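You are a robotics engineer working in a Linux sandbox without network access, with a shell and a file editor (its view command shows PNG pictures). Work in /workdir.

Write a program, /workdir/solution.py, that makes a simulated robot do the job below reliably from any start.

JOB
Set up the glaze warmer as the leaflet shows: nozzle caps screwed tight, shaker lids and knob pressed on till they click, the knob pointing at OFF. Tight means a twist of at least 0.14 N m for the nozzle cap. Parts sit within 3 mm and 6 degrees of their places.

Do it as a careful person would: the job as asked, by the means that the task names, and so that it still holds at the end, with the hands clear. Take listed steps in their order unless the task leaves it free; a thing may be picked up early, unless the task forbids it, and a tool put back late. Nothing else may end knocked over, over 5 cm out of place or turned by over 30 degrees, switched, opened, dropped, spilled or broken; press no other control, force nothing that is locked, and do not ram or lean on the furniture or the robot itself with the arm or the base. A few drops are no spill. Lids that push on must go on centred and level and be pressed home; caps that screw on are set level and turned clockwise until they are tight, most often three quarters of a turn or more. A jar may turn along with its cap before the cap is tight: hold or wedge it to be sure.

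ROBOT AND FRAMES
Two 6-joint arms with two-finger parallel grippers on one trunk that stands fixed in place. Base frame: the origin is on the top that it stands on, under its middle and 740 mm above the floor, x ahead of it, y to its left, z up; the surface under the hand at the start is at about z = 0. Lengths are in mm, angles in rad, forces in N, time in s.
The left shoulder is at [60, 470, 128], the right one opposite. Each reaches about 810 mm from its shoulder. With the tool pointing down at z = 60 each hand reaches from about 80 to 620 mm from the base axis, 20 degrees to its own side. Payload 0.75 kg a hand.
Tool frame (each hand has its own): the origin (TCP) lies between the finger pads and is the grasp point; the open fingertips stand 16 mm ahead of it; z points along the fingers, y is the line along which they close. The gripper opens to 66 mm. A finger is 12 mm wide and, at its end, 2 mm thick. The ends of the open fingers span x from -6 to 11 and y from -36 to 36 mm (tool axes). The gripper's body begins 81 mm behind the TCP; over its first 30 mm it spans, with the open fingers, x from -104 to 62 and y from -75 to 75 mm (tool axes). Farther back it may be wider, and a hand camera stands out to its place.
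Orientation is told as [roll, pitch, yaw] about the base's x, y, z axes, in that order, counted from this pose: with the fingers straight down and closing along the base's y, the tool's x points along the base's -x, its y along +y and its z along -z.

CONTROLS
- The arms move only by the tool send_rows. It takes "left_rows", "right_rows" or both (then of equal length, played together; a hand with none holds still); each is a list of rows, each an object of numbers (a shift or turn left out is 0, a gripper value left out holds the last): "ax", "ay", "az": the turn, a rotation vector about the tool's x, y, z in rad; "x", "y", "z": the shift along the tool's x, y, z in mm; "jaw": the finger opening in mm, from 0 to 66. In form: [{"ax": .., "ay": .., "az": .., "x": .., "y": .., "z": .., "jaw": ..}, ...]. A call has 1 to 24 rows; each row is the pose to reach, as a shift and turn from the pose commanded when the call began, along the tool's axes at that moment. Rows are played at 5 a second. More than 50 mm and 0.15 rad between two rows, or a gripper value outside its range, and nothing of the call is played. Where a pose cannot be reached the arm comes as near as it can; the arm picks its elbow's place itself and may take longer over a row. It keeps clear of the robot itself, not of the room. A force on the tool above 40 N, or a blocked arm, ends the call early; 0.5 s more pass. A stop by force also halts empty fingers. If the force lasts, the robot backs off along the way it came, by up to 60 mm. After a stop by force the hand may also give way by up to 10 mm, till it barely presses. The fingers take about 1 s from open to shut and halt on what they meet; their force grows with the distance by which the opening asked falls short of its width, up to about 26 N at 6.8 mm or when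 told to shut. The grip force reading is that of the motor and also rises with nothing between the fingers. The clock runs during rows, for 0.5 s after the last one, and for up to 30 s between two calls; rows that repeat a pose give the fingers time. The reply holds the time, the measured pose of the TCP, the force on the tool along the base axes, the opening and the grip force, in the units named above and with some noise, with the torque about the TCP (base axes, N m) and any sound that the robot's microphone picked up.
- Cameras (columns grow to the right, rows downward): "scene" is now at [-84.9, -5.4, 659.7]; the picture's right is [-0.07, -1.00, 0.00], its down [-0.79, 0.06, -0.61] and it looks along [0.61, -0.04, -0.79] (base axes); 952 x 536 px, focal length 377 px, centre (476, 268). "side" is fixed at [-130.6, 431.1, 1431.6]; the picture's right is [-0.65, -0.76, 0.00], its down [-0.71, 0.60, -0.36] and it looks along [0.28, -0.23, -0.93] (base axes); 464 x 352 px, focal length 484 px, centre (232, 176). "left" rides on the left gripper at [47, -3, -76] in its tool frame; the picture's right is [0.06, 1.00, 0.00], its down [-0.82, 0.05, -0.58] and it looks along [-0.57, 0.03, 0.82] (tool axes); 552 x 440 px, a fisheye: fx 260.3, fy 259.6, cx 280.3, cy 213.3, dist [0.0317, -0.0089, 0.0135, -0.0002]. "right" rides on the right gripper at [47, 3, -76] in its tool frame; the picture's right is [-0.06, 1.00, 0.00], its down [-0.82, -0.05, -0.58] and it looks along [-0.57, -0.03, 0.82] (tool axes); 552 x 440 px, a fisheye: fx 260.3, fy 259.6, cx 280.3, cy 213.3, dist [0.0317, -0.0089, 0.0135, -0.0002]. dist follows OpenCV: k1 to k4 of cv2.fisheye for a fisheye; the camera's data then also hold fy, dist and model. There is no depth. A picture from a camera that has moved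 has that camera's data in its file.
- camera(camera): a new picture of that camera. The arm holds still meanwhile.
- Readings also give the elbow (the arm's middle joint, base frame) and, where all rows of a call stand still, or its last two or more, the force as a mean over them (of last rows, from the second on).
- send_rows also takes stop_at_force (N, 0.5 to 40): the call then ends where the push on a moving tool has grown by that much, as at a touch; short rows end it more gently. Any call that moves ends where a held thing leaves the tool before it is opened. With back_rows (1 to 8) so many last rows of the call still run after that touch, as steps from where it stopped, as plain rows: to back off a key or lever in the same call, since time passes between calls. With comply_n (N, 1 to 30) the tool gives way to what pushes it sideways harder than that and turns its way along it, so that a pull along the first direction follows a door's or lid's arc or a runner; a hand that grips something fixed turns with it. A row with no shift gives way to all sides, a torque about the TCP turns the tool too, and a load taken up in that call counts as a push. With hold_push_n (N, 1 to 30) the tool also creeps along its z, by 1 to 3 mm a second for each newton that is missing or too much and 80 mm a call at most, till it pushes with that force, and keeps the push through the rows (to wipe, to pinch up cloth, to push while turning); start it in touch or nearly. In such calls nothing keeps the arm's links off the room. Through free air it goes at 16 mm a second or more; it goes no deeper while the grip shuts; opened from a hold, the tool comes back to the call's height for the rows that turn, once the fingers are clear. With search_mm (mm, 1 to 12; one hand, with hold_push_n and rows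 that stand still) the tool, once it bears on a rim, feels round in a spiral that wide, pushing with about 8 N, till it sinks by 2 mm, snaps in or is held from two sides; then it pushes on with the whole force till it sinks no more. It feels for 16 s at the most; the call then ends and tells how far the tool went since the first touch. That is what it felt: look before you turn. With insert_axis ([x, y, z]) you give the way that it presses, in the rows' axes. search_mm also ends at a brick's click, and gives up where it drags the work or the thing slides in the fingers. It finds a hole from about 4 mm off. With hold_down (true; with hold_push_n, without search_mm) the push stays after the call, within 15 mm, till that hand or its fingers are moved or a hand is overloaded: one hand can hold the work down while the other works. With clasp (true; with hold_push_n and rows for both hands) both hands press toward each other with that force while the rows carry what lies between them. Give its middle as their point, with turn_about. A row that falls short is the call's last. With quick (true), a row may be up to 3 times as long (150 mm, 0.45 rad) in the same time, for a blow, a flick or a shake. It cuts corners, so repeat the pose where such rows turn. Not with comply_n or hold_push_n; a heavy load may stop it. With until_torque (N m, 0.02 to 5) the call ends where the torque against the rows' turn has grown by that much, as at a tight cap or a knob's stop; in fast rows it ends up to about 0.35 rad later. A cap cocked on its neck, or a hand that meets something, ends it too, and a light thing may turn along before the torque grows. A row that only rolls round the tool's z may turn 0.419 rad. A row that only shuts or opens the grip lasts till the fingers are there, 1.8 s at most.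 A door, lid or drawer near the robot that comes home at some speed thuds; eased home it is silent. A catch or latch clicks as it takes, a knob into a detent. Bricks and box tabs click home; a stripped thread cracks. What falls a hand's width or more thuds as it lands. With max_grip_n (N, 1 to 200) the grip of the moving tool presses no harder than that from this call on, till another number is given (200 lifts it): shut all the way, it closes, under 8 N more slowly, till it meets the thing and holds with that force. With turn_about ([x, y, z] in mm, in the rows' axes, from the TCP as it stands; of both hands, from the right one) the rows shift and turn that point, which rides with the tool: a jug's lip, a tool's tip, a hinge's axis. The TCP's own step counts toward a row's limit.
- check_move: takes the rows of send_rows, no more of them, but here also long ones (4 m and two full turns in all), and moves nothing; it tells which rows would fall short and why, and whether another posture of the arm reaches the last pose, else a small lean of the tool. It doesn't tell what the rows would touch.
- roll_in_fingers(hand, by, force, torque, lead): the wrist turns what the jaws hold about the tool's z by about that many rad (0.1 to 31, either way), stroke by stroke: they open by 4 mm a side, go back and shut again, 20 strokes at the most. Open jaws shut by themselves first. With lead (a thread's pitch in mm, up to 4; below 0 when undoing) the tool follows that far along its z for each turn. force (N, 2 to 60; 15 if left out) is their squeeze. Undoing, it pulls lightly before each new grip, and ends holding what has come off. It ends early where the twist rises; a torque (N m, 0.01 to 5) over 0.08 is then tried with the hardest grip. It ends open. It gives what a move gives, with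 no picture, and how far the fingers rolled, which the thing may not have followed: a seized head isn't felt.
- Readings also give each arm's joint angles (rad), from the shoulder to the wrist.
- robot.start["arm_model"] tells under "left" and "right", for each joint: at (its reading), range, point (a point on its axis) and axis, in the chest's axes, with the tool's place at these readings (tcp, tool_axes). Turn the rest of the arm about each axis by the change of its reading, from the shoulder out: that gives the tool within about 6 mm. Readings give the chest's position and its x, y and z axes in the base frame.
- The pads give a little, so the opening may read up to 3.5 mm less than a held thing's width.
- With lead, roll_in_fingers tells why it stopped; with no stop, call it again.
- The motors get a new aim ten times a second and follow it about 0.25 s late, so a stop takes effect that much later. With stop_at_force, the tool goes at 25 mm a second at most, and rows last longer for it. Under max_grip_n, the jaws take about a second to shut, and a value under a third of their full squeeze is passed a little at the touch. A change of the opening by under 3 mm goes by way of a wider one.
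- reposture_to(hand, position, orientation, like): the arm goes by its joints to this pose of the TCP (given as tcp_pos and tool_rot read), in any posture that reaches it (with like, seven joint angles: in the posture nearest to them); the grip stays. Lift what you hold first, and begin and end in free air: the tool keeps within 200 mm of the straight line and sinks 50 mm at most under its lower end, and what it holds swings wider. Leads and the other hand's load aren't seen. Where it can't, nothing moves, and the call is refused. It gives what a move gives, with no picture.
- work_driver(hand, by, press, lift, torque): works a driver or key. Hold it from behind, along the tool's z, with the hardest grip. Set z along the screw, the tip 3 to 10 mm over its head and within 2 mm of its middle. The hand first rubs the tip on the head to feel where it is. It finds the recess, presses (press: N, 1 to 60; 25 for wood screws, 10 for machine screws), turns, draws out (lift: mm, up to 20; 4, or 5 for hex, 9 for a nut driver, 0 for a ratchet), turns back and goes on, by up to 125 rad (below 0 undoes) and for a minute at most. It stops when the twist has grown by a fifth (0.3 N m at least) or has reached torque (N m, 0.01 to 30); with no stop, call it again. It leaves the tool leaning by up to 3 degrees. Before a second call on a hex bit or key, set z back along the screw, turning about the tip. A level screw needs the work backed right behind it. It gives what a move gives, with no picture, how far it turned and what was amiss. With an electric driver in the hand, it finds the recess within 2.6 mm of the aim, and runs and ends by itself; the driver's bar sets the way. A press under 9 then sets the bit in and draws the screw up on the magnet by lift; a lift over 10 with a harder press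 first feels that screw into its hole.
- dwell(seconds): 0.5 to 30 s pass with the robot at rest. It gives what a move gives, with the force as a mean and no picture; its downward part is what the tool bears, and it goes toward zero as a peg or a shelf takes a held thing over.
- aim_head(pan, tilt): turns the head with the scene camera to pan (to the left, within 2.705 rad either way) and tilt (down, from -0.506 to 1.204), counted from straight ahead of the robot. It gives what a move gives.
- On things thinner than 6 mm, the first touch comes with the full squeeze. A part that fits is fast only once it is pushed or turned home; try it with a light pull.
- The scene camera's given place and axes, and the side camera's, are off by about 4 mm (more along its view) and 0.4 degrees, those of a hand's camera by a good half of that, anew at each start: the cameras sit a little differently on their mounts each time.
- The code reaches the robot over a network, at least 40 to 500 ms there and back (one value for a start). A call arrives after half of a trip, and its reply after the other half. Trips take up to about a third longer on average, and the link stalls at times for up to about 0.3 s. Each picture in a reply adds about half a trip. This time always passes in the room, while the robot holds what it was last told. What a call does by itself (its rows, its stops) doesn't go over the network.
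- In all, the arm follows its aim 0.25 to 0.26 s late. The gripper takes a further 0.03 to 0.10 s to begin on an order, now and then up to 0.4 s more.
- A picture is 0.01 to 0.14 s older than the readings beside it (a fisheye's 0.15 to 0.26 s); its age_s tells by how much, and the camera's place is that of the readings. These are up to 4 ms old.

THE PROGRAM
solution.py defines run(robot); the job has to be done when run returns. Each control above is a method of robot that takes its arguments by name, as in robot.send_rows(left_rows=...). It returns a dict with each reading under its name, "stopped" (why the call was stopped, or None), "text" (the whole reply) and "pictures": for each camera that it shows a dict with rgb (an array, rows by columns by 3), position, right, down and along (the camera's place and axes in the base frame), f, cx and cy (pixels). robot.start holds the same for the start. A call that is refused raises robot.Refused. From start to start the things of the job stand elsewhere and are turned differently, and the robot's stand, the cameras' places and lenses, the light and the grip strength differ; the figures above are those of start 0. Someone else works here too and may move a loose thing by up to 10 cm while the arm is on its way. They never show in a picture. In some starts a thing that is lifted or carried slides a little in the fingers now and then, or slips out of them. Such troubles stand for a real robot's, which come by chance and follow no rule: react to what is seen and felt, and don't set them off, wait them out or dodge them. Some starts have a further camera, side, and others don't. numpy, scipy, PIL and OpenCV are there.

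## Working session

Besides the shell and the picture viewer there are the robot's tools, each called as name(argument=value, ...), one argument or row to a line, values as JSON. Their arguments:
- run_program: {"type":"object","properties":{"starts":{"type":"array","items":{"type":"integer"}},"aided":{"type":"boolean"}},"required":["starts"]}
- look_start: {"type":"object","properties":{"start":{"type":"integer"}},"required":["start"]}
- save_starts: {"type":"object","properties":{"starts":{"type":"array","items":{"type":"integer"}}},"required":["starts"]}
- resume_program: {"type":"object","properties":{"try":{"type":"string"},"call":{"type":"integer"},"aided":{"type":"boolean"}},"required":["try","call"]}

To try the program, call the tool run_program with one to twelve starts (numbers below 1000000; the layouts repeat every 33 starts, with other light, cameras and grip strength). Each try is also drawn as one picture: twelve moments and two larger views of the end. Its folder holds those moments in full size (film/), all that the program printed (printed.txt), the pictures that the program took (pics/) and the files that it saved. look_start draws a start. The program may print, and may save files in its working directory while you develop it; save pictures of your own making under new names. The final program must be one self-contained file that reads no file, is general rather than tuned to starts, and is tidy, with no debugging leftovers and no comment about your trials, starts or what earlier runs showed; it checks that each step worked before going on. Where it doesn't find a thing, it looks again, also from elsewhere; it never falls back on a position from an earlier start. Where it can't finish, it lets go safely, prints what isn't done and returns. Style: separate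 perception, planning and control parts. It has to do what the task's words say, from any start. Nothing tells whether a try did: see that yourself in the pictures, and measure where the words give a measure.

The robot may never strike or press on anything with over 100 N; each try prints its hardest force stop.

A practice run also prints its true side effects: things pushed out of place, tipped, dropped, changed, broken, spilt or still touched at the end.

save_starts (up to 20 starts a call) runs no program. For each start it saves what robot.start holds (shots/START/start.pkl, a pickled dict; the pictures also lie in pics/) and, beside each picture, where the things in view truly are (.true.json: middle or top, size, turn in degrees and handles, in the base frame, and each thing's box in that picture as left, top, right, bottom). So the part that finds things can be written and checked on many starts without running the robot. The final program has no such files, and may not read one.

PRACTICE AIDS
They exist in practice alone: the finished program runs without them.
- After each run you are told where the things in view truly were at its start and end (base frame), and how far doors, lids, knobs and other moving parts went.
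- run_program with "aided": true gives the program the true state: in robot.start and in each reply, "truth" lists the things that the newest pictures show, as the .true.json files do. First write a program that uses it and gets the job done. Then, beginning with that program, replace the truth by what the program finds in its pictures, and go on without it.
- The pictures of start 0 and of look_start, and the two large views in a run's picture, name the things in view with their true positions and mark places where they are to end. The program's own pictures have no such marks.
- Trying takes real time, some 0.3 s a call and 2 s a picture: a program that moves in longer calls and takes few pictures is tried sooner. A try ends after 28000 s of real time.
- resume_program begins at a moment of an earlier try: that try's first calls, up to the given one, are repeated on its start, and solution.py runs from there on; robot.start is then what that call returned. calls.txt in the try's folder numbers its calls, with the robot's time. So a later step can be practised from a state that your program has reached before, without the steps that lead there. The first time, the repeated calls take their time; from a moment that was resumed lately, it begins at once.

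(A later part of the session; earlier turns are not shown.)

View /workdir/runs/030_start2073/film.png

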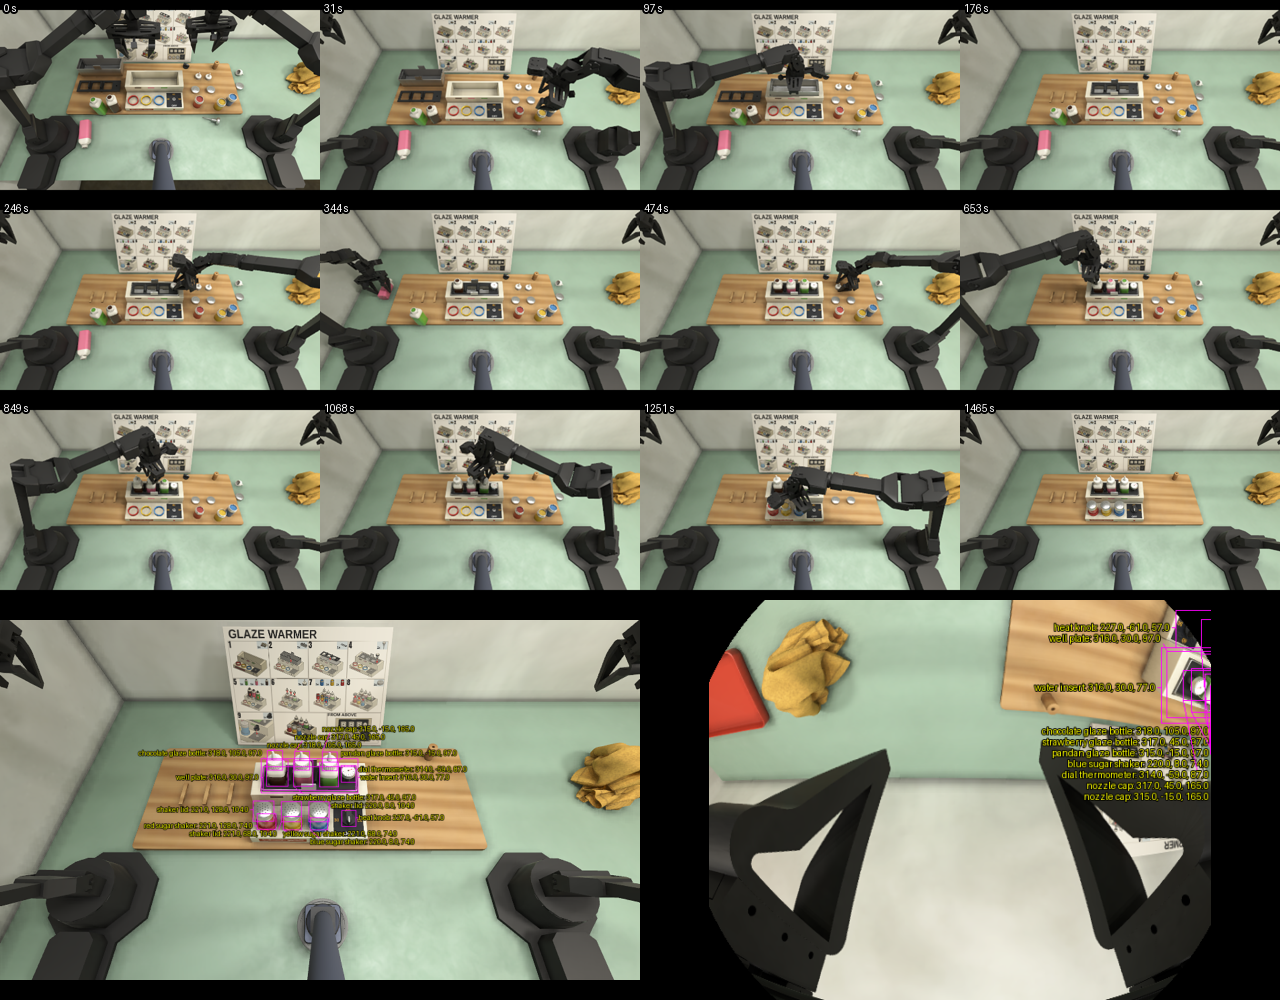

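```bash
cd /workdir; ls runs/030_start2073 | head; md5sum solution.py
```

```text
calls.txt
film
film.png
pics
printed.txt
solution.py
ef9892c1766a0a7552140265af348130  solution.py
```

run_program(
  starts=[3004,3005,3007,3009,3011,3013,3014,3015,3016,3017,3018,3019],
)

```text
start 3004: the program ran to its end; ended at 1540 s after 827 calls; force stops 0; side effects: none; picture: runs/031_start3004/film.png
truly, at the start (base frame, mm): water insert middle [549.0, 332.0, 53.0], turned 106.0 degrees; well plate middle [370.0, 265.0, 31.0], turned -90.0 degrees; chocolate glaze bottle middle [484.0, 119.0, 71.0], turned 169.0 degrees; strawberry glaze bottle middle [194.0, 425.0, 63.0], turned -99.0 degrees; pandan glaze bottle middle [137.0, 293.0, 21.0], turned -180.0 degrees; red sugar shaker middle [170.0, -251.0, 20.0], turned -90.0 degrees; yellow sugar shaker middle [290.0, -311.0, 42.0], turned 147.0 degrees; blue sugar shaker middle [190.0, -375.0, 30.0], turned -132.0 degrees; dial thermometer middle [463.0, -482.0, 10.0], turned 133.0 degrees; nozzle cap middle [408.0, -201.0, 33.0], turned -59.0 degrees; nozzle cap middle [444.0, -310.0, 33.0], turned 100.0 degrees; nozzle cap middle [401.0, -397.0, 33.0], turned -155.0 degrees; shaker lid middle [347.0, -225.0, 20.0], turned -90.0 degrees; shaker lid middle [361.0, -313.0, 20.0], turned 42.0 degrees; shaker lid middle [323.0, -447.0, 17.0], turned -21.0 degrees; heat knob middle [502.0, -214.0, 23.0], turned -175.0 degrees
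truly, at the end (base frame, mm): water insert middle [367.0, -20.0, 77.0], turned 89.0 degrees; well plate middle [367.0, -21.0, 97.0], turned -91.0 degrees; chocolate glaze bottle middle [368.0, 55.0, 97.0], turned -1.0 degrees; strawberry glaze bottle middle [367.0, -5.0, 97.0], turned -1.0 degrees; pandan glaze bottle middle [366.0, -66.0, 97.0], turned 86.0 degrees; red sugar shaker middle [272.0, 79.0, 74.0], turned 178.0 degrees; yellow sugar shaker middle [272.0, 19.0, 74.0], turned -128.0 degrees; blue sugar shaker middle [270.0, -41.0, 74.0], turned -47.0 degrees; dial thermometer middle [365.0, -109.0, 87.0], turned -104.0 degrees; nozzle cap middle [368.0, 55.0, 165.0], turned -71.0 degrees; nozzle cap middle [367.0, -5.0, 165.0], turned 134.0 degrees; nozzle cap middle [366.0, -66.0, 165.0], turned 166.0 degrees; shaker lid middle [272.0, 79.0, 104.0], turned -100.0 degrees; shaker lid middle [272.0, 19.0, 104.0], turned 125.0 degrees; shaker lid middle [270.0, -41.0, 104.0], turned 156.0 degrees; heat knob middle [278.0, -111.0, 57.0], turned -90.0 degrees
Setback: the water insert isn't where it was.
Setback: stopped in row 10 (left hand): the held thing left the tool; the commanded pose is now the measured one.
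The cap of the chocolate bottle binds at 0.29 N m.
The cap of the strawberry bottle binds at 0.38 N m.
The cap of the pandan bottle binds at 0.43 N m.
Setback: a pose was out of reach.
Setback: the shaker lid has slid in the fingers.
Setback: a pose was out of reach.
The glaze warmer is set up.

start 3005: the program ran to its end; ended at 1366 s after 756 calls; force stops 0; side effects: none; picture: runs/031_start3005/film.png
truly, at the start (base frame, mm): water insert middle [475.0, 365.0, 55.0], turned -90.0 degrees; well plate middle [370.0, 365.0, 31.0], turned -90.0 degrees; chocolate glaze bottle middle [463.0, 171.0, 71.0], turned -2.0 degrees; strawberry glaze bottle middle [176.0, 350.0, 59.0], turned 149.0 degrees; pandan glaze bottle middle [270.0, 335.0, 71.0], turned 176.0 degrees; red sugar shaker middle [169.0, -103.0, 20.0], turned 90.0 degrees; yellow sugar shaker middle [260.0, -180.0, 42.0], turned 6.0 degrees; blue sugar shaker middle [229.0, -398.0, 20.0], turned 177.0 degrees; dial thermometer middle [186.0, -354.0, 10.0], turned 148.0 degrees; nozzle cap middle [425.0, -125.0, 33.0], turned -90.0 degrees; nozzle cap middle [404.0, -221.0, 33.0], turned -123.0 degrees; nozzle cap middle [425.0, -320.0, 33.0], turned 113.0 degrees; shaker lid middle [347.0, -125.0, 20.0], turned -90.0 degrees; shaker lid middle [347.0, -203.0, 20.0], turned -90.0 degrees; shaker lid middle [347.0, -281.0, 20.0], turned -90.0 degrees; heat knob middle [501.0, -72.0, 23.0], turned 29.0 degrees
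truly, at the end (base frame, mm): water insert middle [367.0, 80.0, 77.0], turned -91.0 degrees; well plate middle [367.0, 80.0, 97.0], turned -91.0 degrees; chocolate glaze bottle middle [368.0, 155.0, 97.0], turned -1.0 degrees; strawberry glaze bottle middle [367.0, 94.0, 97.0], turned 89.0 degrees; pandan glaze bottle middle [367.0, 35.0, 97.0], turned 86.0 degrees; red sugar shaker middle [272.0, 179.0, 74.0], turned -20.0 degrees; yellow sugar shaker middle [272.0, 117.0, 74.0], turned -12.0 degrees; blue sugar shaker middle [271.0, 58.0, 74.0], turned 65.0 degrees; dial thermometer middle [366.0, -9.0, 87.0], turned -114.0 degrees; nozzle cap middle [368.0, 155.0, 165.0], turned -9.0 degrees; nozzle cap middle [367.0, 94.0, 165.0], turned -136.0 degrees; nozzle cap middle [367.0, 35.0, 165.0], turned 110.0 degrees; shaker lid middle [272.0, 179.0, 104.0], turned -23.0 degrees; shaker lid middle [272.0, 117.0, 104.0], turned -95.0 degrees; shaker lid middle [271.0, 58.0, 104.0], turned -65.0 degrees; heat knob middle [279.0, -12.0, 57.0], turned -91.0 degrees
The cap of the chocolate bottle binds at 0.44 N m.
The cap of the strawberry bottle binds at 0.27 N m.
The cap of the pandan bottle binds at 0.28 N m.
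The glaze warmer is set up.

start 3007: the program ran to its end; ended at 1203 s after 687 calls; force stops 0; side effects: none; picture: runs/031_start3007/film.png
truly, at the start (base frame, mm): water insert middle [488.0, 407.0, 54.0], turned 167.0 degrees; well plate middle [320.0, 365.0, 31.0], turned -90.0 degrees; chocolate glaze bottle middle [143.0, 198.0, 59.0], turned 163.0 degrees; strawberry glaze bottle middle [196.0, 537.0, 59.0], turned 8.0 degrees; pandan glaze bottle middle [185.0, 363.0, 71.0], turned 25.0 degrees; red sugar shaker middle [125.0, -132.0, 30.0], turned 168.0 degrees; yellow sugar shaker middle [182.0, -198.0, 42.0], turned -62.0 degrees; blue sugar shaker middle [185.0, -281.0, 42.0], turned -120.0 degrees; dial thermometer middle [434.0, -327.0, 22.0], turned 94.0 degrees; nozzle cap middle [351.0, -100.0, 33.0], turned -56.0 degrees; nozzle cap middle [387.0, -230.0, 33.0], turned -91.0 degrees; nozzle cap middle [319.0, -373.0, 21.0], turned -161.0 degrees; shaker lid middle [275.0, -129.0, 20.0], turned 10.0 degrees; shaker lid middle [297.0, -203.0, 20.0], turned -90.0 degrees; shaker lid middle [297.0, -281.0, 20.0], turned -90.0 degrees; heat knob middle [443.0, -150.0, 23.0], turned -90.0 degrees
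truly, at the end (base frame, mm): water insert middle [317.0, 79.0, 77.0], turned 90.0 degrees; well plate middle [317.0, 80.0, 97.0], turned -91.0 degrees; chocolate glaze bottle middle [318.0, 154.0, 97.0], turned 178.0 degrees; strawberry glaze bottle middle [317.0, 94.0, 97.0], turned -92.0 degrees; pandan glaze bottle middle [316.0, 35.0, 97.0], turned -4.0 degrees; red sugar shaker middle [221.0, 178.0, 74.0], turned -163.0 degrees; yellow sugar shaker middle [222.0, 118.0, 74.0], turned -54.0 degrees; blue sugar shaker middle [222.0, 57.0, 74.0], turned -151.0 degrees; dial thermometer middle [315.0, -9.0, 87.0], turned -180.0 degrees; nozzle cap middle [318.0, 154.0, 165.0], turned -8.0 degrees; nozzle cap middle [317.0, 94.0, 165.0], turned -111.0 degrees; nozzle cap middle [316.0, 35.0, 165.0], turned -15.0 degrees; shaker lid middle [221.0, 178.0, 104.0], turned 16.0 degrees; shaker lid middle [222.0, 118.0, 104.0], turned -55.0 degrees; shaker lid middle [222.0, 57.0, 104.0], turned -39.0 degrees; heat knob middle [229.0, -12.0, 57.0], turned -89.0 degrees
The cap of the chocolate bottle binds at 0.32 N m.
The cap of the strawberry bottle binds at 0.32 N m.
Setback: the nozzle cap isn't where it was.
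Setback: the nozzle cap isn't where it was.
The cap of the pandan bottle binds at 0.29 N m.
The glaze warmer is set up.

start 3009: the program ran to its end; ended at 1265 s after 702 calls; force stops 0; side effects: none; picture: runs/031_start3009/film.png
truly, at the start (base frame, mm): water insert middle [499.0, 451.0, 55.0], turned -96.0 degrees; well plate middle [370.0, 365.0, 31.0], turned -90.0 degrees; chocolate glaze bottle middle [289.0, 392.0, 71.0], turned -56.0 degrees; strawberry glaze bottle middle [135.0, 336.0, 21.0], turned 91.0 degrees; pandan glaze bottle middle [178.0, 161.0, 59.0], turned -139.0 degrees; red sugar shaker middle [242.0, -131.0, 42.0], turned 20.0 degrees; yellow sugar shaker middle [291.0, -210.0, 42.0], turned 86.0 degrees; blue sugar shaker middle [193.0, -265.0, 30.0], turned 54.0 degrees; dial thermometer middle [551.0, -235.0, 16.0], turned -154.0 degrees; nozzle cap middle [425.0, -125.0, 33.0], turned -90.0 degrees; nozzle cap middle [452.0, -204.0, 33.0], turned 167.0 degrees; nozzle cap middle [441.0, -274.0, 33.0], turned -157.0 degrees; shaker lid middle [351.0, -135.0, 20.0], turned 127.0 degrees; shaker lid middle [347.0, -203.0, 20.0], turned -90.0 degrees; shaker lid middle [319.0, -349.0, 17.0], turned -121.0 degrees; heat knob middle [522.0, -167.0, 23.0], turned -173.0 degrees
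truly, at the end (base frame, mm): water insert middle [366.0, 80.0, 77.0], turned 89.0 degrees; well plate middle [367.0, 80.0, 97.0], turned -91.0 degrees; chocolate glaze bottle middle [368.0, 155.0, 97.0], turned -92.0 degrees; strawberry glaze bottle middle [367.0, 95.0, 97.0], turned -2.0 degrees; pandan glaze bottle middle [366.0, 35.0, 97.0], turned 176.0 degrees; red sugar shaker middle [272.0, 179.0, 74.0], turned 37.0 degrees; yellow sugar shaker middle [272.0, 119.0, 74.0], turned 65.0 degrees; blue sugar shaker middle [271.0, 59.0, 74.0], turned 30.0 degrees; dial thermometer middle [365.0, -10.0, 87.0], turned 133.0 degrees; nozzle cap middle [368.0, 155.0, 165.0], turned -150.0 degrees; nozzle cap middle [367.0, 95.0, 165.0], turned -118.0 degrees; nozzle cap middle [366.0, 35.0, 165.0], turned -139.0 degrees; shaker lid middle [272.0, 179.0, 104.0], turned -139.0 degrees; shaker lid middle [272.0, 119.0, 104.0], turned -104.0 degrees; shaker lid middle [271.0, 59.0, 104.0], turned 44.0 degrees; heat knob middle [278.0, -11.0, 57.0], turned -90.0 degrees
Setback: the nozzle cap isn't where it was.
Setback: the nozzle cap isn't where it was.
The cap of the chocolate bottle binds at 0.39 N m.
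The cap of the strawberry bottle binds at 0.31 N m.
The cap of the pandan bottle binds at 0.34 N m.
Setback: a pose was out of reach.
Setback: a pose was out of reach.
Setback: a pose was out of reach.
The glaze warmer is set up.

start 3011: the program ran to its end; ended at 1618 s after 744 calls; force stops 0; side effects: none; picture: runs/031_start3011/film.png
truly, at the start (base frame, mm): water insert middle [432.0, 357.0, 55.0], turned 93.0 degrees; well plate middle [320.0, 315.0, 31.0], turned -90.0 degrees; chocolate glaze bottle middle [409.0, 205.0, 71.0], turned 74.0 degrees; strawberry glaze bottle middle [142.0, 218.0, 59.0], turned 52.0 degrees; pandan glaze bottle middle [136.0, 324.0, 59.0], turned -160.0 degrees; red sugar shaker middle [149.0, -205.0, 30.0], turned 130.0 degrees; yellow sugar shaker middle [232.0, -262.0, 42.0], turned 174.0 degrees; blue sugar shaker middle [236.0, -335.0, 42.0], turned 164.0 degrees; dial thermometer middle [491.0, -289.0, 10.0], turned 154.0 degrees; nozzle cap middle [366.0, -172.0, 33.0], turned -180.0 degrees; nozzle cap middle [375.0, -253.0, 33.0], turned -90.0 degrees; nozzle cap middle [392.0, -318.0, 33.0], turned 164.0 degrees; shaker lid middle [297.0, -175.0, 20.0], turned -90.0 degrees; shaker lid middle [297.0, -253.0, 20.0], turned -90.0 degrees; shaker lid middle [323.0, -347.0, 20.0], turned 38.0 degrees; heat knob middle [453.0, -105.0, 23.0], turned 96.0 degrees
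truly, at the end (base frame, mm): water insert middle [318.0, 29.0, 77.0], turned 90.0 degrees; well plate middle [318.0, 28.0, 97.0], turned -91.0 degrees; chocolate glaze bottle middle [319.0, 103.0, 97.0], turned -1.0 degrees; strawberry glaze bottle middle [319.0, 43.0, 97.0], turned -1.0 degrees; pandan glaze bottle middle [318.0, -17.0, 97.0], turned -93.0 degrees; red sugar shaker middle [222.0, 128.0, 74.0], turned 91.0 degrees; yellow sugar shaker middle [222.0, 67.0, 74.0], turned -173.0 degrees; blue sugar shaker middle [222.0, 8.0, 74.0], turned -111.0 degrees; dial thermometer middle [317.0, -61.0, 87.0], turned 107.0 degrees; nozzle cap middle [319.0, 103.0, 165.0], turned 118.0 degrees; nozzle cap middle [319.0, 43.0, 165.0], turned -62.0 degrees; nozzle cap middle [318.0, -17.0, 165.0], turned -142.0 degrees; shaker lid middle [222.0, 128.0, 104.0], turned -117.0 degrees; shaker lid middle [222.0, 67.0, 104.0], turned -76.0 degrees; shaker lid middle [222.0, 8.0, 104.0], turned 68.0 degrees; heat knob middle [230.0, -62.0, 57.0], turned -91.0 degrees
The cap of the chocolate bottle binds at 0.27 N m.
The cap of the strawberry bottle binds at 0.34 N m.
The cap of the pandan bottle binds at 0.29 N m.
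Setback: a pose was out of reach.
The glaze warmer is set up.

start 3013: the program ran to its end; ended at 1467 s after 666 calls; force stops 0; side effects: none; picture: runs/031_start3013/film.png
truly, at the start (base frame, mm): water insert middle [457.0, 287.0, 53.0], turned 166.0 degrees; well plate middle [270.0, 265.0, 31.0], turned -90.0 degrees; chocolate glaze bottle middle [183.0, 274.0, 71.0], turned 166.0 degrees; strawberry glaze bottle middle [93.0, -29.0, 59.0], turned -13.0 degrees; pandan glaze bottle middle [93.0, 175.0, 59.0], turned -43.0 degrees; red sugar shaker middle [152.0, -227.0, 42.0], turned -99.0 degrees; yellow sugar shaker middle [68.0, -333.0, 30.0], turned -24.0 degrees; blue sugar shaker middle [141.0, -356.0, 42.0], turned -138.0 degrees; dial thermometer middle [385.0, -88.0, 22.0], turned -71.0 degrees; nozzle cap middle [304.0, -203.0, 33.0], turned -123.0 degrees; nozzle cap middle [316.0, -334.0, 33.0], turned 179.0 degrees; nozzle cap middle [265.0, -392.0, 33.0], turned -107.0 degrees; shaker lid middle [247.0, -225.0, 20.0], turned -90.0 degrees; shaker lid middle [247.0, -303.0, 20.0], turned -90.0 degrees; shaker lid middle [225.0, -472.0, 8.0], turned -157.0 degrees; heat knob middle [369.0, -228.0, 23.0], turned 149.0 degrees
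truly, at the end (base frame, mm): water insert middle [268.0, -21.0, 77.0], turned 89.0 degrees; well plate middle [268.0, -21.0, 97.0], turned -91.0 degrees; chocolate glaze bottle middle [268.0, 54.0, 97.0], turned -1.0 degrees; strawberry glaze bottle middle [267.0, -7.0, 97.0], turned -2.0 degrees; pandan glaze bottle middle [267.0, -66.0, 97.0], turned -94.0 degrees; red sugar shaker middle [172.0, 78.0, 74.0], turned -107.0 degrees; yellow sugar shaker middle [172.0, 18.0, 74.0], turned 85.0 degrees; blue sugar shaker middle [172.0, -42.0, 74.0], turned -107.0 degrees; dial thermometer middle [267.0, -110.0, 87.0], turned 118.0 degrees; nozzle cap middle [268.0, 54.0, 165.0], turned -116.0 degrees; nozzle cap middle [267.0, -7.0, 165.0], turned -63.0 degrees; nozzle cap middle [267.0, -66.0, 165.0], turned -79.0 degrees; shaker lid middle [172.0, 78.0, 104.0], turned -37.0 degrees; shaker lid middle [172.0, 18.0, 104.0], turned -2.0 degrees; shaker lid middle [172.0, -42.0, 104.0], turned -24.0 degrees; heat knob middle [179.0, -112.0, 57.0], turned -90.0 degrees
Setback: the thermometer isn't where it was set down.
The cap of the chocolate bottle binds at 0.33 N m.
Setback: the nozzle cap isn't where it was.
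The cap of the strawberry bottle binds at 0.32 N m.
The cap of the pandan bottle binds at 0.33 N m.
The glaze warmer is set up.

start 3014: the program ran to its end; ended at 1365 s after 698 calls; force stops 0; side effects: none; picture: runs/031_start3014/film.png
truly, at the start (base frame, mm): water insert middle [499.0, 308.0, 53.0], turned 156.0 degrees; well plate middle [320.0, 265.0, 31.0], turned -90.0 degrees; chocolate glaze bottle middle [196.0, 369.0, 71.0], turned -67.0 degrees; strawberry glaze bottle middle [117.0, 229.0, 59.0], turned -79.0 degrees; pandan glaze bottle middle [137.0, 58.0, 59.0], turned -79.0 degrees; red sugar shaker middle [119.0, -196.0, 20.0], turned 90.0 degrees; yellow sugar shaker middle [116.0, -349.0, 20.0], turned 95.0 degrees; blue sugar shaker middle [217.0, -381.0, 42.0], turned -90.0 degrees; dial thermometer middle [209.0, -480.0, 10.0], turned 82.0 degrees; nozzle cap middle [425.0, -147.0, 33.0], turned -19.0 degrees; nozzle cap middle [375.0, -280.0, 33.0], turned 117.0 degrees; nozzle cap middle [373.0, -355.0, 33.0], turned 3.0 degrees; shaker lid middle [290.0, -203.0, 20.0], turned -2.0 degrees; shaker lid middle [297.0, -303.0, 20.0], turned -90.0 degrees; shaker lid middle [281.0, -381.0, 20.0], turned -148.0 degrees; heat knob middle [443.0, -250.0, 23.0], turned -90.0 degrees
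truly, at the end (base frame, mm): water insert middle [317.0, -20.0, 77.0], turned 89.0 degrees; well plate middle [317.0, -20.0, 97.0], turned -91.0 degrees; chocolate glaze bottle middle [318.0, 55.0, 97.0], turned -1.0 degrees; strawberry glaze bottle middle [317.0, -5.0, 97.0], turned 179.0 degrees; pandan glaze bottle middle [316.0, -65.0, 97.0], turned -94.0 degrees; red sugar shaker middle [221.0, 79.0, 74.0], turned 21.0 degrees; yellow sugar shaker middle [221.0, 21.0, 74.0], turned -99.0 degrees; blue sugar shaker middle [220.0, -40.0, 74.0], turned 6.0 degrees; dial thermometer middle [315.0, -109.0, 87.0], turned -87.0 degrees; nozzle cap middle [318.0, 55.0, 165.0], turned -161.0 degrees; nozzle cap middle [317.0, -5.0, 165.0], turned 150.0 degrees; nozzle cap middle [316.0, -65.0, 165.0], turned 36.0 degrees; shaker lid middle [221.0, 79.0, 104.0], turned -5.0 degrees; shaker lid middle [221.0, 21.0, 104.0], turned -78.0 degrees; shaker lid middle [220.0, -40.0, 104.0], turned -97.0 degrees; heat knob middle [227.0, -110.0, 57.0], turned -91.0 degrees
The cap of the chocolate bottle binds at 0.27 N m.
The cap of the strawberry bottle binds at 0.31 N m.
The cap of the pandan bottle binds at 0.30 N m.
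Setback: a pose was out of reach.
The glaze warmer is set up.

start 3015: the program ran to its end; ended at 1355 s after 731 calls; force stops 0; side effects: none; picture: runs/031_start3015/film.png
truly, at the start (base frame, mm): water insert middle [461.0, 453.0, 53.0], turned -162.0 degrees; well plate middle [270.0, 415.0, 31.0], turned -90.0 degrees; chocolate glaze bottle middle [191.0, 523.0, 71.0], turned -4.0 degrees; strawberry glaze bottle middle [142.0, 357.0, 71.0], turned -130.0 degrees; pandan glaze bottle middle [125.0, 672.0, 21.0], turned 169.0 degrees; red sugar shaker middle [180.0, -79.0, 42.0], turned 163.0 degrees; yellow sugar shaker middle [167.0, -153.0, 42.0], turned -90.0 degrees; blue sugar shaker middle [141.0, -257.0, 42.0], turned 175.0 degrees; dial thermometer middle [456.0, -227.0, 16.0], turned 89.0 degrees; nozzle cap middle [380.0, -51.0, 33.0], turned -166.0 degrees; nozzle cap middle [308.0, -180.0, 33.0], turned 17.0 degrees; nozzle cap middle [352.0, -265.0, 33.0], turned -59.0 degrees; shaker lid middle [289.0, -75.0, 20.0], turned -62.0 degrees; shaker lid middle [247.0, -153.0, 20.0], turned -90.0 degrees; shaker lid middle [234.0, -259.0, 20.0], turned 1.0 degrees; heat knob middle [493.0, -124.0, 11.0], turned -144.0 degrees
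truly, at the end (base frame, mm): water insert middle [268.0, 129.0, 77.0], turned 89.0 degrees; well plate middle [268.0, 128.0, 97.0], turned -91.0 degrees; chocolate glaze bottle middle [268.0, 204.0, 97.0], turned -91.0 degrees; strawberry glaze bottle middle [268.0, 144.0, 97.0], turned 178.0 degrees; pandan glaze bottle middle [267.0, 83.0, 97.0], turned -4.0 degrees; red sugar shaker middle [172.0, 228.0, 74.0], turned -95.0 degrees; yellow sugar shaker middle [172.0, 168.0, 74.0], turned 1.0 degrees; blue sugar shaker middle [172.0, 107.0, 74.0], turned -154.0 degrees; dial thermometer middle [265.0, 40.0, 87.0], turned 0.0 degrees; nozzle cap middle [268.0, 204.0, 165.0], turned -148.0 degrees; nozzle cap middle [268.0, 144.0, 165.0], turned -117.0 degrees; nozzle cap middle [267.0, 83.0, 165.0], turned 135.0 degrees; shaker lid middle [172.0, 228.0, 104.0], turned -117.0 degrees; shaker lid middle [172.0, 168.0, 104.0], turned -82.0 degrees; shaker lid middle [172.0, 107.0, 104.0], turned 70.0 degrees; heat knob middle [179.0, 38.0, 57.0], turned -90.0 degrees
Setback: the pandan bottle isn't where it was set down.
The cap of the chocolate bottle binds at 0.36 N m.
The cap of the strawberry bottle binds at 0.33 N m.
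The cap of the pandan bottle binds at 0.43 N m.
Setback: a pose was out of reach.
Setback: a pose was out of reach.
Setback: a pose was out of reach.
Setback: a pose was out of reach.
The glaze warmer is set up.

start 3016: the program ran to its end; ended at 1717 s after 838 calls; force stops 0; side effects: none; picture: runs/031_start3016/film.png
truly, at the start (base frame, mm): water insert middle [493.0, 426.0, 53.0], turned -81.0 degrees; well plate middle [320.0, 365.0, 31.0], turned -90.0 degrees; chocolate glaze bottle middle [142.0, 232.0, 59.0], turned 170.0 degrees; strawberry glaze bottle middle [195.0, 306.0, 71.0], turned -45.0 degrees; pandan glaze bottle middle [119.0, 9.0, 59.0], turned -95.0 degrees; red sugar shaker middle [217.0, -125.0, 42.0], turned -90.0 degrees; yellow sugar shaker middle [121.0, -233.0, 20.0], turned -90.0 degrees; blue sugar shaker middle [125.0, -330.0, 20.0], turned 93.0 degrees; dial thermometer middle [245.0, -323.0, 22.0], turned -109.0 degrees; nozzle cap middle [403.0, -153.0, 33.0], turned 88.0 degrees; nozzle cap middle [375.0, -203.0, 33.0], turned -90.0 degrees; nozzle cap middle [341.0, -271.0, 33.0], turned -99.0 degrees; shaker lid middle [308.0, -100.0, 20.0], turned -123.0 degrees; shaker lid middle [297.0, -203.0, 20.0], turned -90.0 degrees; shaker lid middle [278.0, -263.0, 20.0], turned -8.0 degrees; heat knob middle [493.0, -179.0, 17.0], turned 113.0 degrees
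truly, at the end (base frame, mm): water insert middle [316.0, 81.0, 77.0], turned 89.0 degrees; well plate middle [316.0, 82.0, 97.0], turned -91.0 degrees; chocolate glaze bottle middle [318.0, 157.0, 97.0], turned 178.0 degrees; strawberry glaze bottle middle [316.0, 96.0, 97.0], turned -92.0 degrees; pandan glaze bottle middle [315.0, 37.0, 97.0], turned -94.0 degrees; red sugar shaker middle [222.0, 180.0, 74.0], turned -79.0 degrees; yellow sugar shaker middle [220.0, 119.0, 74.0], turned 56.0 degrees; blue sugar shaker middle [220.0, 59.0, 74.0], turned -90.0 degrees; dial thermometer middle [315.0, -6.0, 87.0], turned 176.0 degrees; nozzle cap middle [318.0, 157.0, 165.0], turned 173.0 degrees; nozzle cap middle [316.0, 96.0, 165.0], turned -147.0 degrees; nozzle cap middle [315.0, 37.0, 165.0], turned -97.0 degrees; shaker lid middle [222.0, 180.0, 104.0], turned -142.0 degrees; shaker lid middle [220.0, 119.0, 104.0], turned 121.0 degrees; shaker lid middle [220.0, 59.0, 104.0], turned -155.0 degrees; heat knob middle [228.0, -10.0, 57.0], turned -90.0 degrees
Setback: the water insert isn't where it was.
Setback: stopped in row 9 (left hand): the held thing left the tool; the commanded pose is now the measured one.
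The cap of the chocolate bottle binds at 0.29 N m.
The cap of the strawberry bottle binds at 0.39 N m.
The cap of the pandan bottle binds at 0.40 N m.
Setback: the shaker lid doesn't go in.
The glaze warmer is set up.

start 3017: the program ran to its end; ended at 1224 s after 674 calls; force stops 0; side effects: none; picture: runs/031_start3017/film.png
truly, at the start (base frame, mm): water insert middle [465.0, 346.0, 55.0], turned 68.0 degrees; well plate middle [320.0, 265.0, 31.0], turned -90.0 degrees; chocolate glaze bottle middle [234.0, 370.0, 71.0], turned -173.0 degrees; strawberry glaze bottle middle [431.0, 40.0, 71.0], turned 178.0 degrees; pandan glaze bottle middle [222.0, 287.0, 71.0], turned 125.0 degrees; red sugar shaker middle [205.0, -235.0, 42.0], turned 84.0 degrees; yellow sugar shaker middle [129.0, -335.0, 30.0], turned -165.0 degrees; blue sugar shaker middle [217.0, -381.0, 42.0], turned -90.0 degrees; dial thermometer middle [185.0, -486.0, 10.0], turned 24.0 degrees; nozzle cap middle [375.0, -225.0, 33.0], turned -90.0 degrees; nozzle cap middle [381.0, -289.0, 33.0], turned 67.0 degrees; nozzle cap middle [378.0, -427.0, 33.0], turned 24.0 degrees; shaker lid middle [306.0, -213.0, 20.0], turned 110.0 degrees; shaker lid middle [281.0, -346.0, 20.0], turned -131.0 degrees; shaker lid middle [261.0, -463.0, 8.0], turned -109.0 degrees; heat knob middle [448.0, -225.0, 23.0], turned 82.0 degrees
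truly, at the end (base frame, mm): water insert middle [317.0, -21.0, 77.0], turned -91.0 degrees; well plate middle [317.0, -22.0, 97.0], turned -91.0 degrees; chocolate glaze bottle middle [318.0, 53.0, 97.0], turned 89.0 degrees; strawberry glaze bottle middle [317.0, -7.0, 97.0], turned 178.0 degrees; pandan glaze bottle middle [317.0, -67.0, 97.0], turned 176.0 degrees; red sugar shaker middle [222.0, 78.0, 74.0], turned 88.0 degrees; yellow sugar shaker middle [222.0, 18.0, 74.0], turned -137.0 degrees; blue sugar shaker middle [222.0, -42.0, 74.0], turned -9.0 degrees; dial thermometer middle [316.0, -110.0, 87.0], turned 170.0 degrees; nozzle cap middle [318.0, 53.0, 165.0], turned -110.0 degrees; nozzle cap middle [317.0, -7.0, 165.0], turned 88.0 degrees; nozzle cap middle [317.0, -67.0, 165.0], turned 78.0 degrees; shaker lid middle [222.0, 78.0, 104.0], turned 131.0 degrees; shaker lid middle [222.0, 18.0, 104.0], turned -50.0 degrees; shaker lid middle [222.0, -42.0, 104.0], turned -112.0 degrees; heat knob middle [229.0, -112.0, 57.0], turned -91.0 degrees
Setback: the thermometer doesn't sit in its place.
The cap of the chocolate bottle binds at 0.41 N m.
The cap of the strawberry bottle binds at 0.27 N m.
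The cap of the pandan bottle binds at 0.32 N m.
Setback: the yellow shaker isn't where it was.
Setback: the yellow shaker isn't where it was.
The glaze warmer is set up.

start 3018: the program ran to its end; ended at 1172 s after 639 calls; force stops 0; side effects: none; picture: runs/031_start3018/film.png
truly, at the start (base frame, mm): water insert middle [446.0, 320.0, 54.0], turned 157.0 degrees; well plate middle [270.0, 265.0, 31.0], turned -90.0 degrees; chocolate glaze bottle middle [79.0, 249.0, 59.0], turned -122.0 degrees; strawberry glaze bottle middle [151.0, 353.0, 71.0], turned -28.0 degrees; pandan glaze bottle middle [189.0, 221.0, 71.0], turned -67.0 degrees; red sugar shaker middle [172.0, -237.0, 42.0], turned -5.0 degrees; yellow sugar shaker middle [167.0, -303.0, 42.0], turned -90.0 degrees; blue sugar shaker middle [190.0, -425.0, 42.0], turned -129.0 degrees; dial thermometer middle [433.0, -447.0, 10.0], turned -58.0 degrees; nozzle cap middle [377.0, -185.0, 33.0], turned 175.0 degrees; nozzle cap middle [322.0, -283.0, 33.0], turned 176.0 degrees; nozzle cap middle [352.0, -345.0, 33.0], turned -138.0 degrees; shaker lid middle [275.0, -197.0, 20.0], turned 148.0 degrees; shaker lid middle [247.0, -303.0, 20.0], turned -90.0 degrees; shaker lid middle [279.0, -448.0, 17.0], turned 75.0 degrees; heat knob middle [426.0, -268.0, 23.0], turned -56.0 degrees
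truly, at the end (base frame, mm): water insert middle [267.0, -20.0, 77.0], turned 89.0 degrees; well plate middle [267.0, -20.0, 97.0], turned -91.0 degrees; chocolate glaze bottle middle [268.0, 55.0, 97.0], turned -1.0 degrees; strawberry glaze bottle middle [268.0, -5.0, 97.0], turned 89.0 degrees; pandan glaze bottle middle [267.0, -65.0, 97.0], turned 176.0 degrees; red sugar shaker middle [172.0, 78.0, 74.0], turned -12.0 degrees; yellow sugar shaker middle [171.0, 17.0, 74.0], turned -35.0 degrees; blue sugar shaker middle [171.0, -42.0, 74.0], turned -30.0 degrees; dial thermometer middle [267.0, -109.0, 87.0], turned 133.0 degrees; nozzle cap middle [268.0, 55.0, 165.0], turned -163.0 degrees; nozzle cap middle [268.0, -5.0, 165.0], turned -69.0 degrees; nozzle cap middle [267.0, -65.0, 165.0], turned -95.0 degrees; shaker lid middle [172.0, 78.0, 104.0], turned 135.0 degrees; shaker lid middle [171.0, 17.0, 104.0], turned -61.0 degrees; shaker lid middle [171.0, -42.0, 104.0], turned -119.0 degrees; heat knob middle [179.0, -112.0, 57.0], turned -91.0 degrees
The cap of the chocolate bottle binds at 0.40 N m.
The cap of the strawberry bottle binds at 0.27 N m.
The cap of the pandan bottle binds at 0.39 N m.
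The glaze warmer is set up.

start 3019: the program ran to its end; ended at 1330 s after 752 calls; force stops 0; side effects: none; picture: runs/031_start3019/film.png
truly, at the start (base frame, mm): water insert middle [488.0, 143.0, 55.0], turned 89.0 degrees; well plate middle [370.0, 265.0, 31.0], turned -90.0 degrees; chocolate glaze bottle middle [460.0, 349.0, 71.0], turned 52.0 degrees; strawberry glaze bottle middle [143.0, 347.0, 21.0], turned -98.0 degrees; pandan glaze bottle middle [271.0, 353.0, 71.0], turned 91.0 degrees; red sugar shaker middle [247.0, -205.0, 42.0], turned 131.0 degrees; yellow sugar shaker middle [232.0, -293.0, 42.0], turned 85.0 degrees; blue sugar shaker middle [228.0, -415.0, 42.0], turned -25.0 degrees; dial thermometer middle [546.0, -397.0, 16.0], turned -61.0 degrees; nozzle cap middle [424.0, -255.0, 33.0], turned -89.0 degrees; nozzle cap middle [404.0, -311.0, 33.0], turned 153.0 degrees; nozzle cap middle [455.0, -405.0, 33.0], turned -39.0 degrees; shaker lid middle [347.0, -225.0, 20.0], turned -90.0 degrees; shaker lid middle [334.0, -304.0, 20.0], turned -78.0 degrees; shaker lid middle [334.0, -416.0, 20.0], turned -177.0 degrees; heat knob middle [492.0, -179.0, 23.0], turned -132.0 degrees
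truly, at the end (base frame, mm): water insert middle [366.0, -19.0, 77.0], turned -91.0 degrees; well plate middle [366.0, -19.0, 97.0], turned -91.0 degrees; chocolate glaze bottle middle [367.0, 56.0, 97.0], turned -1.0 degrees; strawberry glaze bottle middle [367.0, -4.0, 97.0], turned -91.0 degrees; pandan glaze bottle middle [366.0, -64.0, 97.0], turned 86.0 degrees; red sugar shaker middle [271.0, 79.0, 74.0], turned 134.0 degrees; yellow sugar shaker middle [271.0, 19.0, 74.0], turned 165.0 degrees; blue sugar shaker middle [270.0, -41.0, 74.0], turned 75.0 degrees; dial thermometer middle [364.0, -109.0, 87.0], turned 104.0 degrees; nozzle cap middle [367.0, 56.0, 165.0], turned -109.0 degrees; nozzle cap middle [367.0, -4.0, 165.0], turned -174.0 degrees; nozzle cap middle [366.0, -64.0, 165.0], turned 87.0 degrees; shaker lid middle [271.0, 79.0, 104.0], turned -72.0 degrees; shaker lid middle [271.0, 19.0, 104.0], turned -12.0 degrees; shaker lid middle [270.0, -41.0, 104.0], turned -118.0 degrees; heat knob middle [278.0, -111.0, 57.0], turned -90.0 degrees
Setback: the fingers missed the water insert.
Setback: the water insert isn't where it was.
The cap of the chocolate bottle binds at 0.44 N m.
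The cap of the strawberry bottle binds at 0.27 N m.
The cap of the pandan bottle binds at 0.28 N m.
The glaze warmer is set up.
```

```bash
cd /workdir; head -5 runs/031_start3015/calls.txt | cut -c1-250; for d in runs/030_start{2001,2046,2084,2020,2073} runs/031_start{3004,3009,3011,3014,3015}; do echo "== $d"; grep -n -i "reach" $d/calls.txt | cut -c1-260; done; grep -h "TEXT.*out of reach" runs/017_*/notes.txt | cut -c1-220 | head -30
```

```text
1 0.8 s reposture_to
2 3.9 s send_rows
3 4.7 s reposture_to
4 7.1 s send_rows
5 8.6 s aim_head
== runs/030_start2001
== runs/030_start2046
== runs/030_start2084
== runs/030_start2020
== runs/030_start2073
== runs/031_start3004
== runs/031_start3009
== runs/031_start3011
== runs/031_start3014
== runs/031_start3015
154 323 TEXT send_rows left hand out of reach, approached as far as the arm can: row 4 (row 4: the arm would meet the robot's body; short by 9.0 mm and 0.0 rad)
686 1403 TEXT send_rows right hand out of reach, approached as far as the arm can: row 1 (row 1: the arm can't take that pose from this posture; short by 0.0 mm and 0.052 rad)
594 1336 TEXT send_rows left hand out of reach, approached as far as the arm can: row 1 (row 1: the arm can't take that pose from this posture; short by 0.0 mm and 0.052 rad)
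673 1492 TEXT send_rows right hand out of reach, approached as far as the arm can: row 1 (row 1: the arm can't take that pose from this posture; short by 0.0 mm and 0.07 rad)
712 1590 TEXT send_rows left hand out of reach, approached as far as the arm can: row 1 (row 1: the arm can't take that pose from this posture; short by 0.0 mm and 0.052 rad)
633 1285 TEXT send_rows right hand out of reach, approached as far as the arm can: row 1 (row 1: the arm can't take that pose from this posture; short by 0.0 mm and 0.07 rad)
654 1336 TEXT send_rows right hand out of reach, approached as far as the arm can: row 1 (row 1: the arm can't take that pose from this posture; short by 0.0 mm and 0.052 rad)
```

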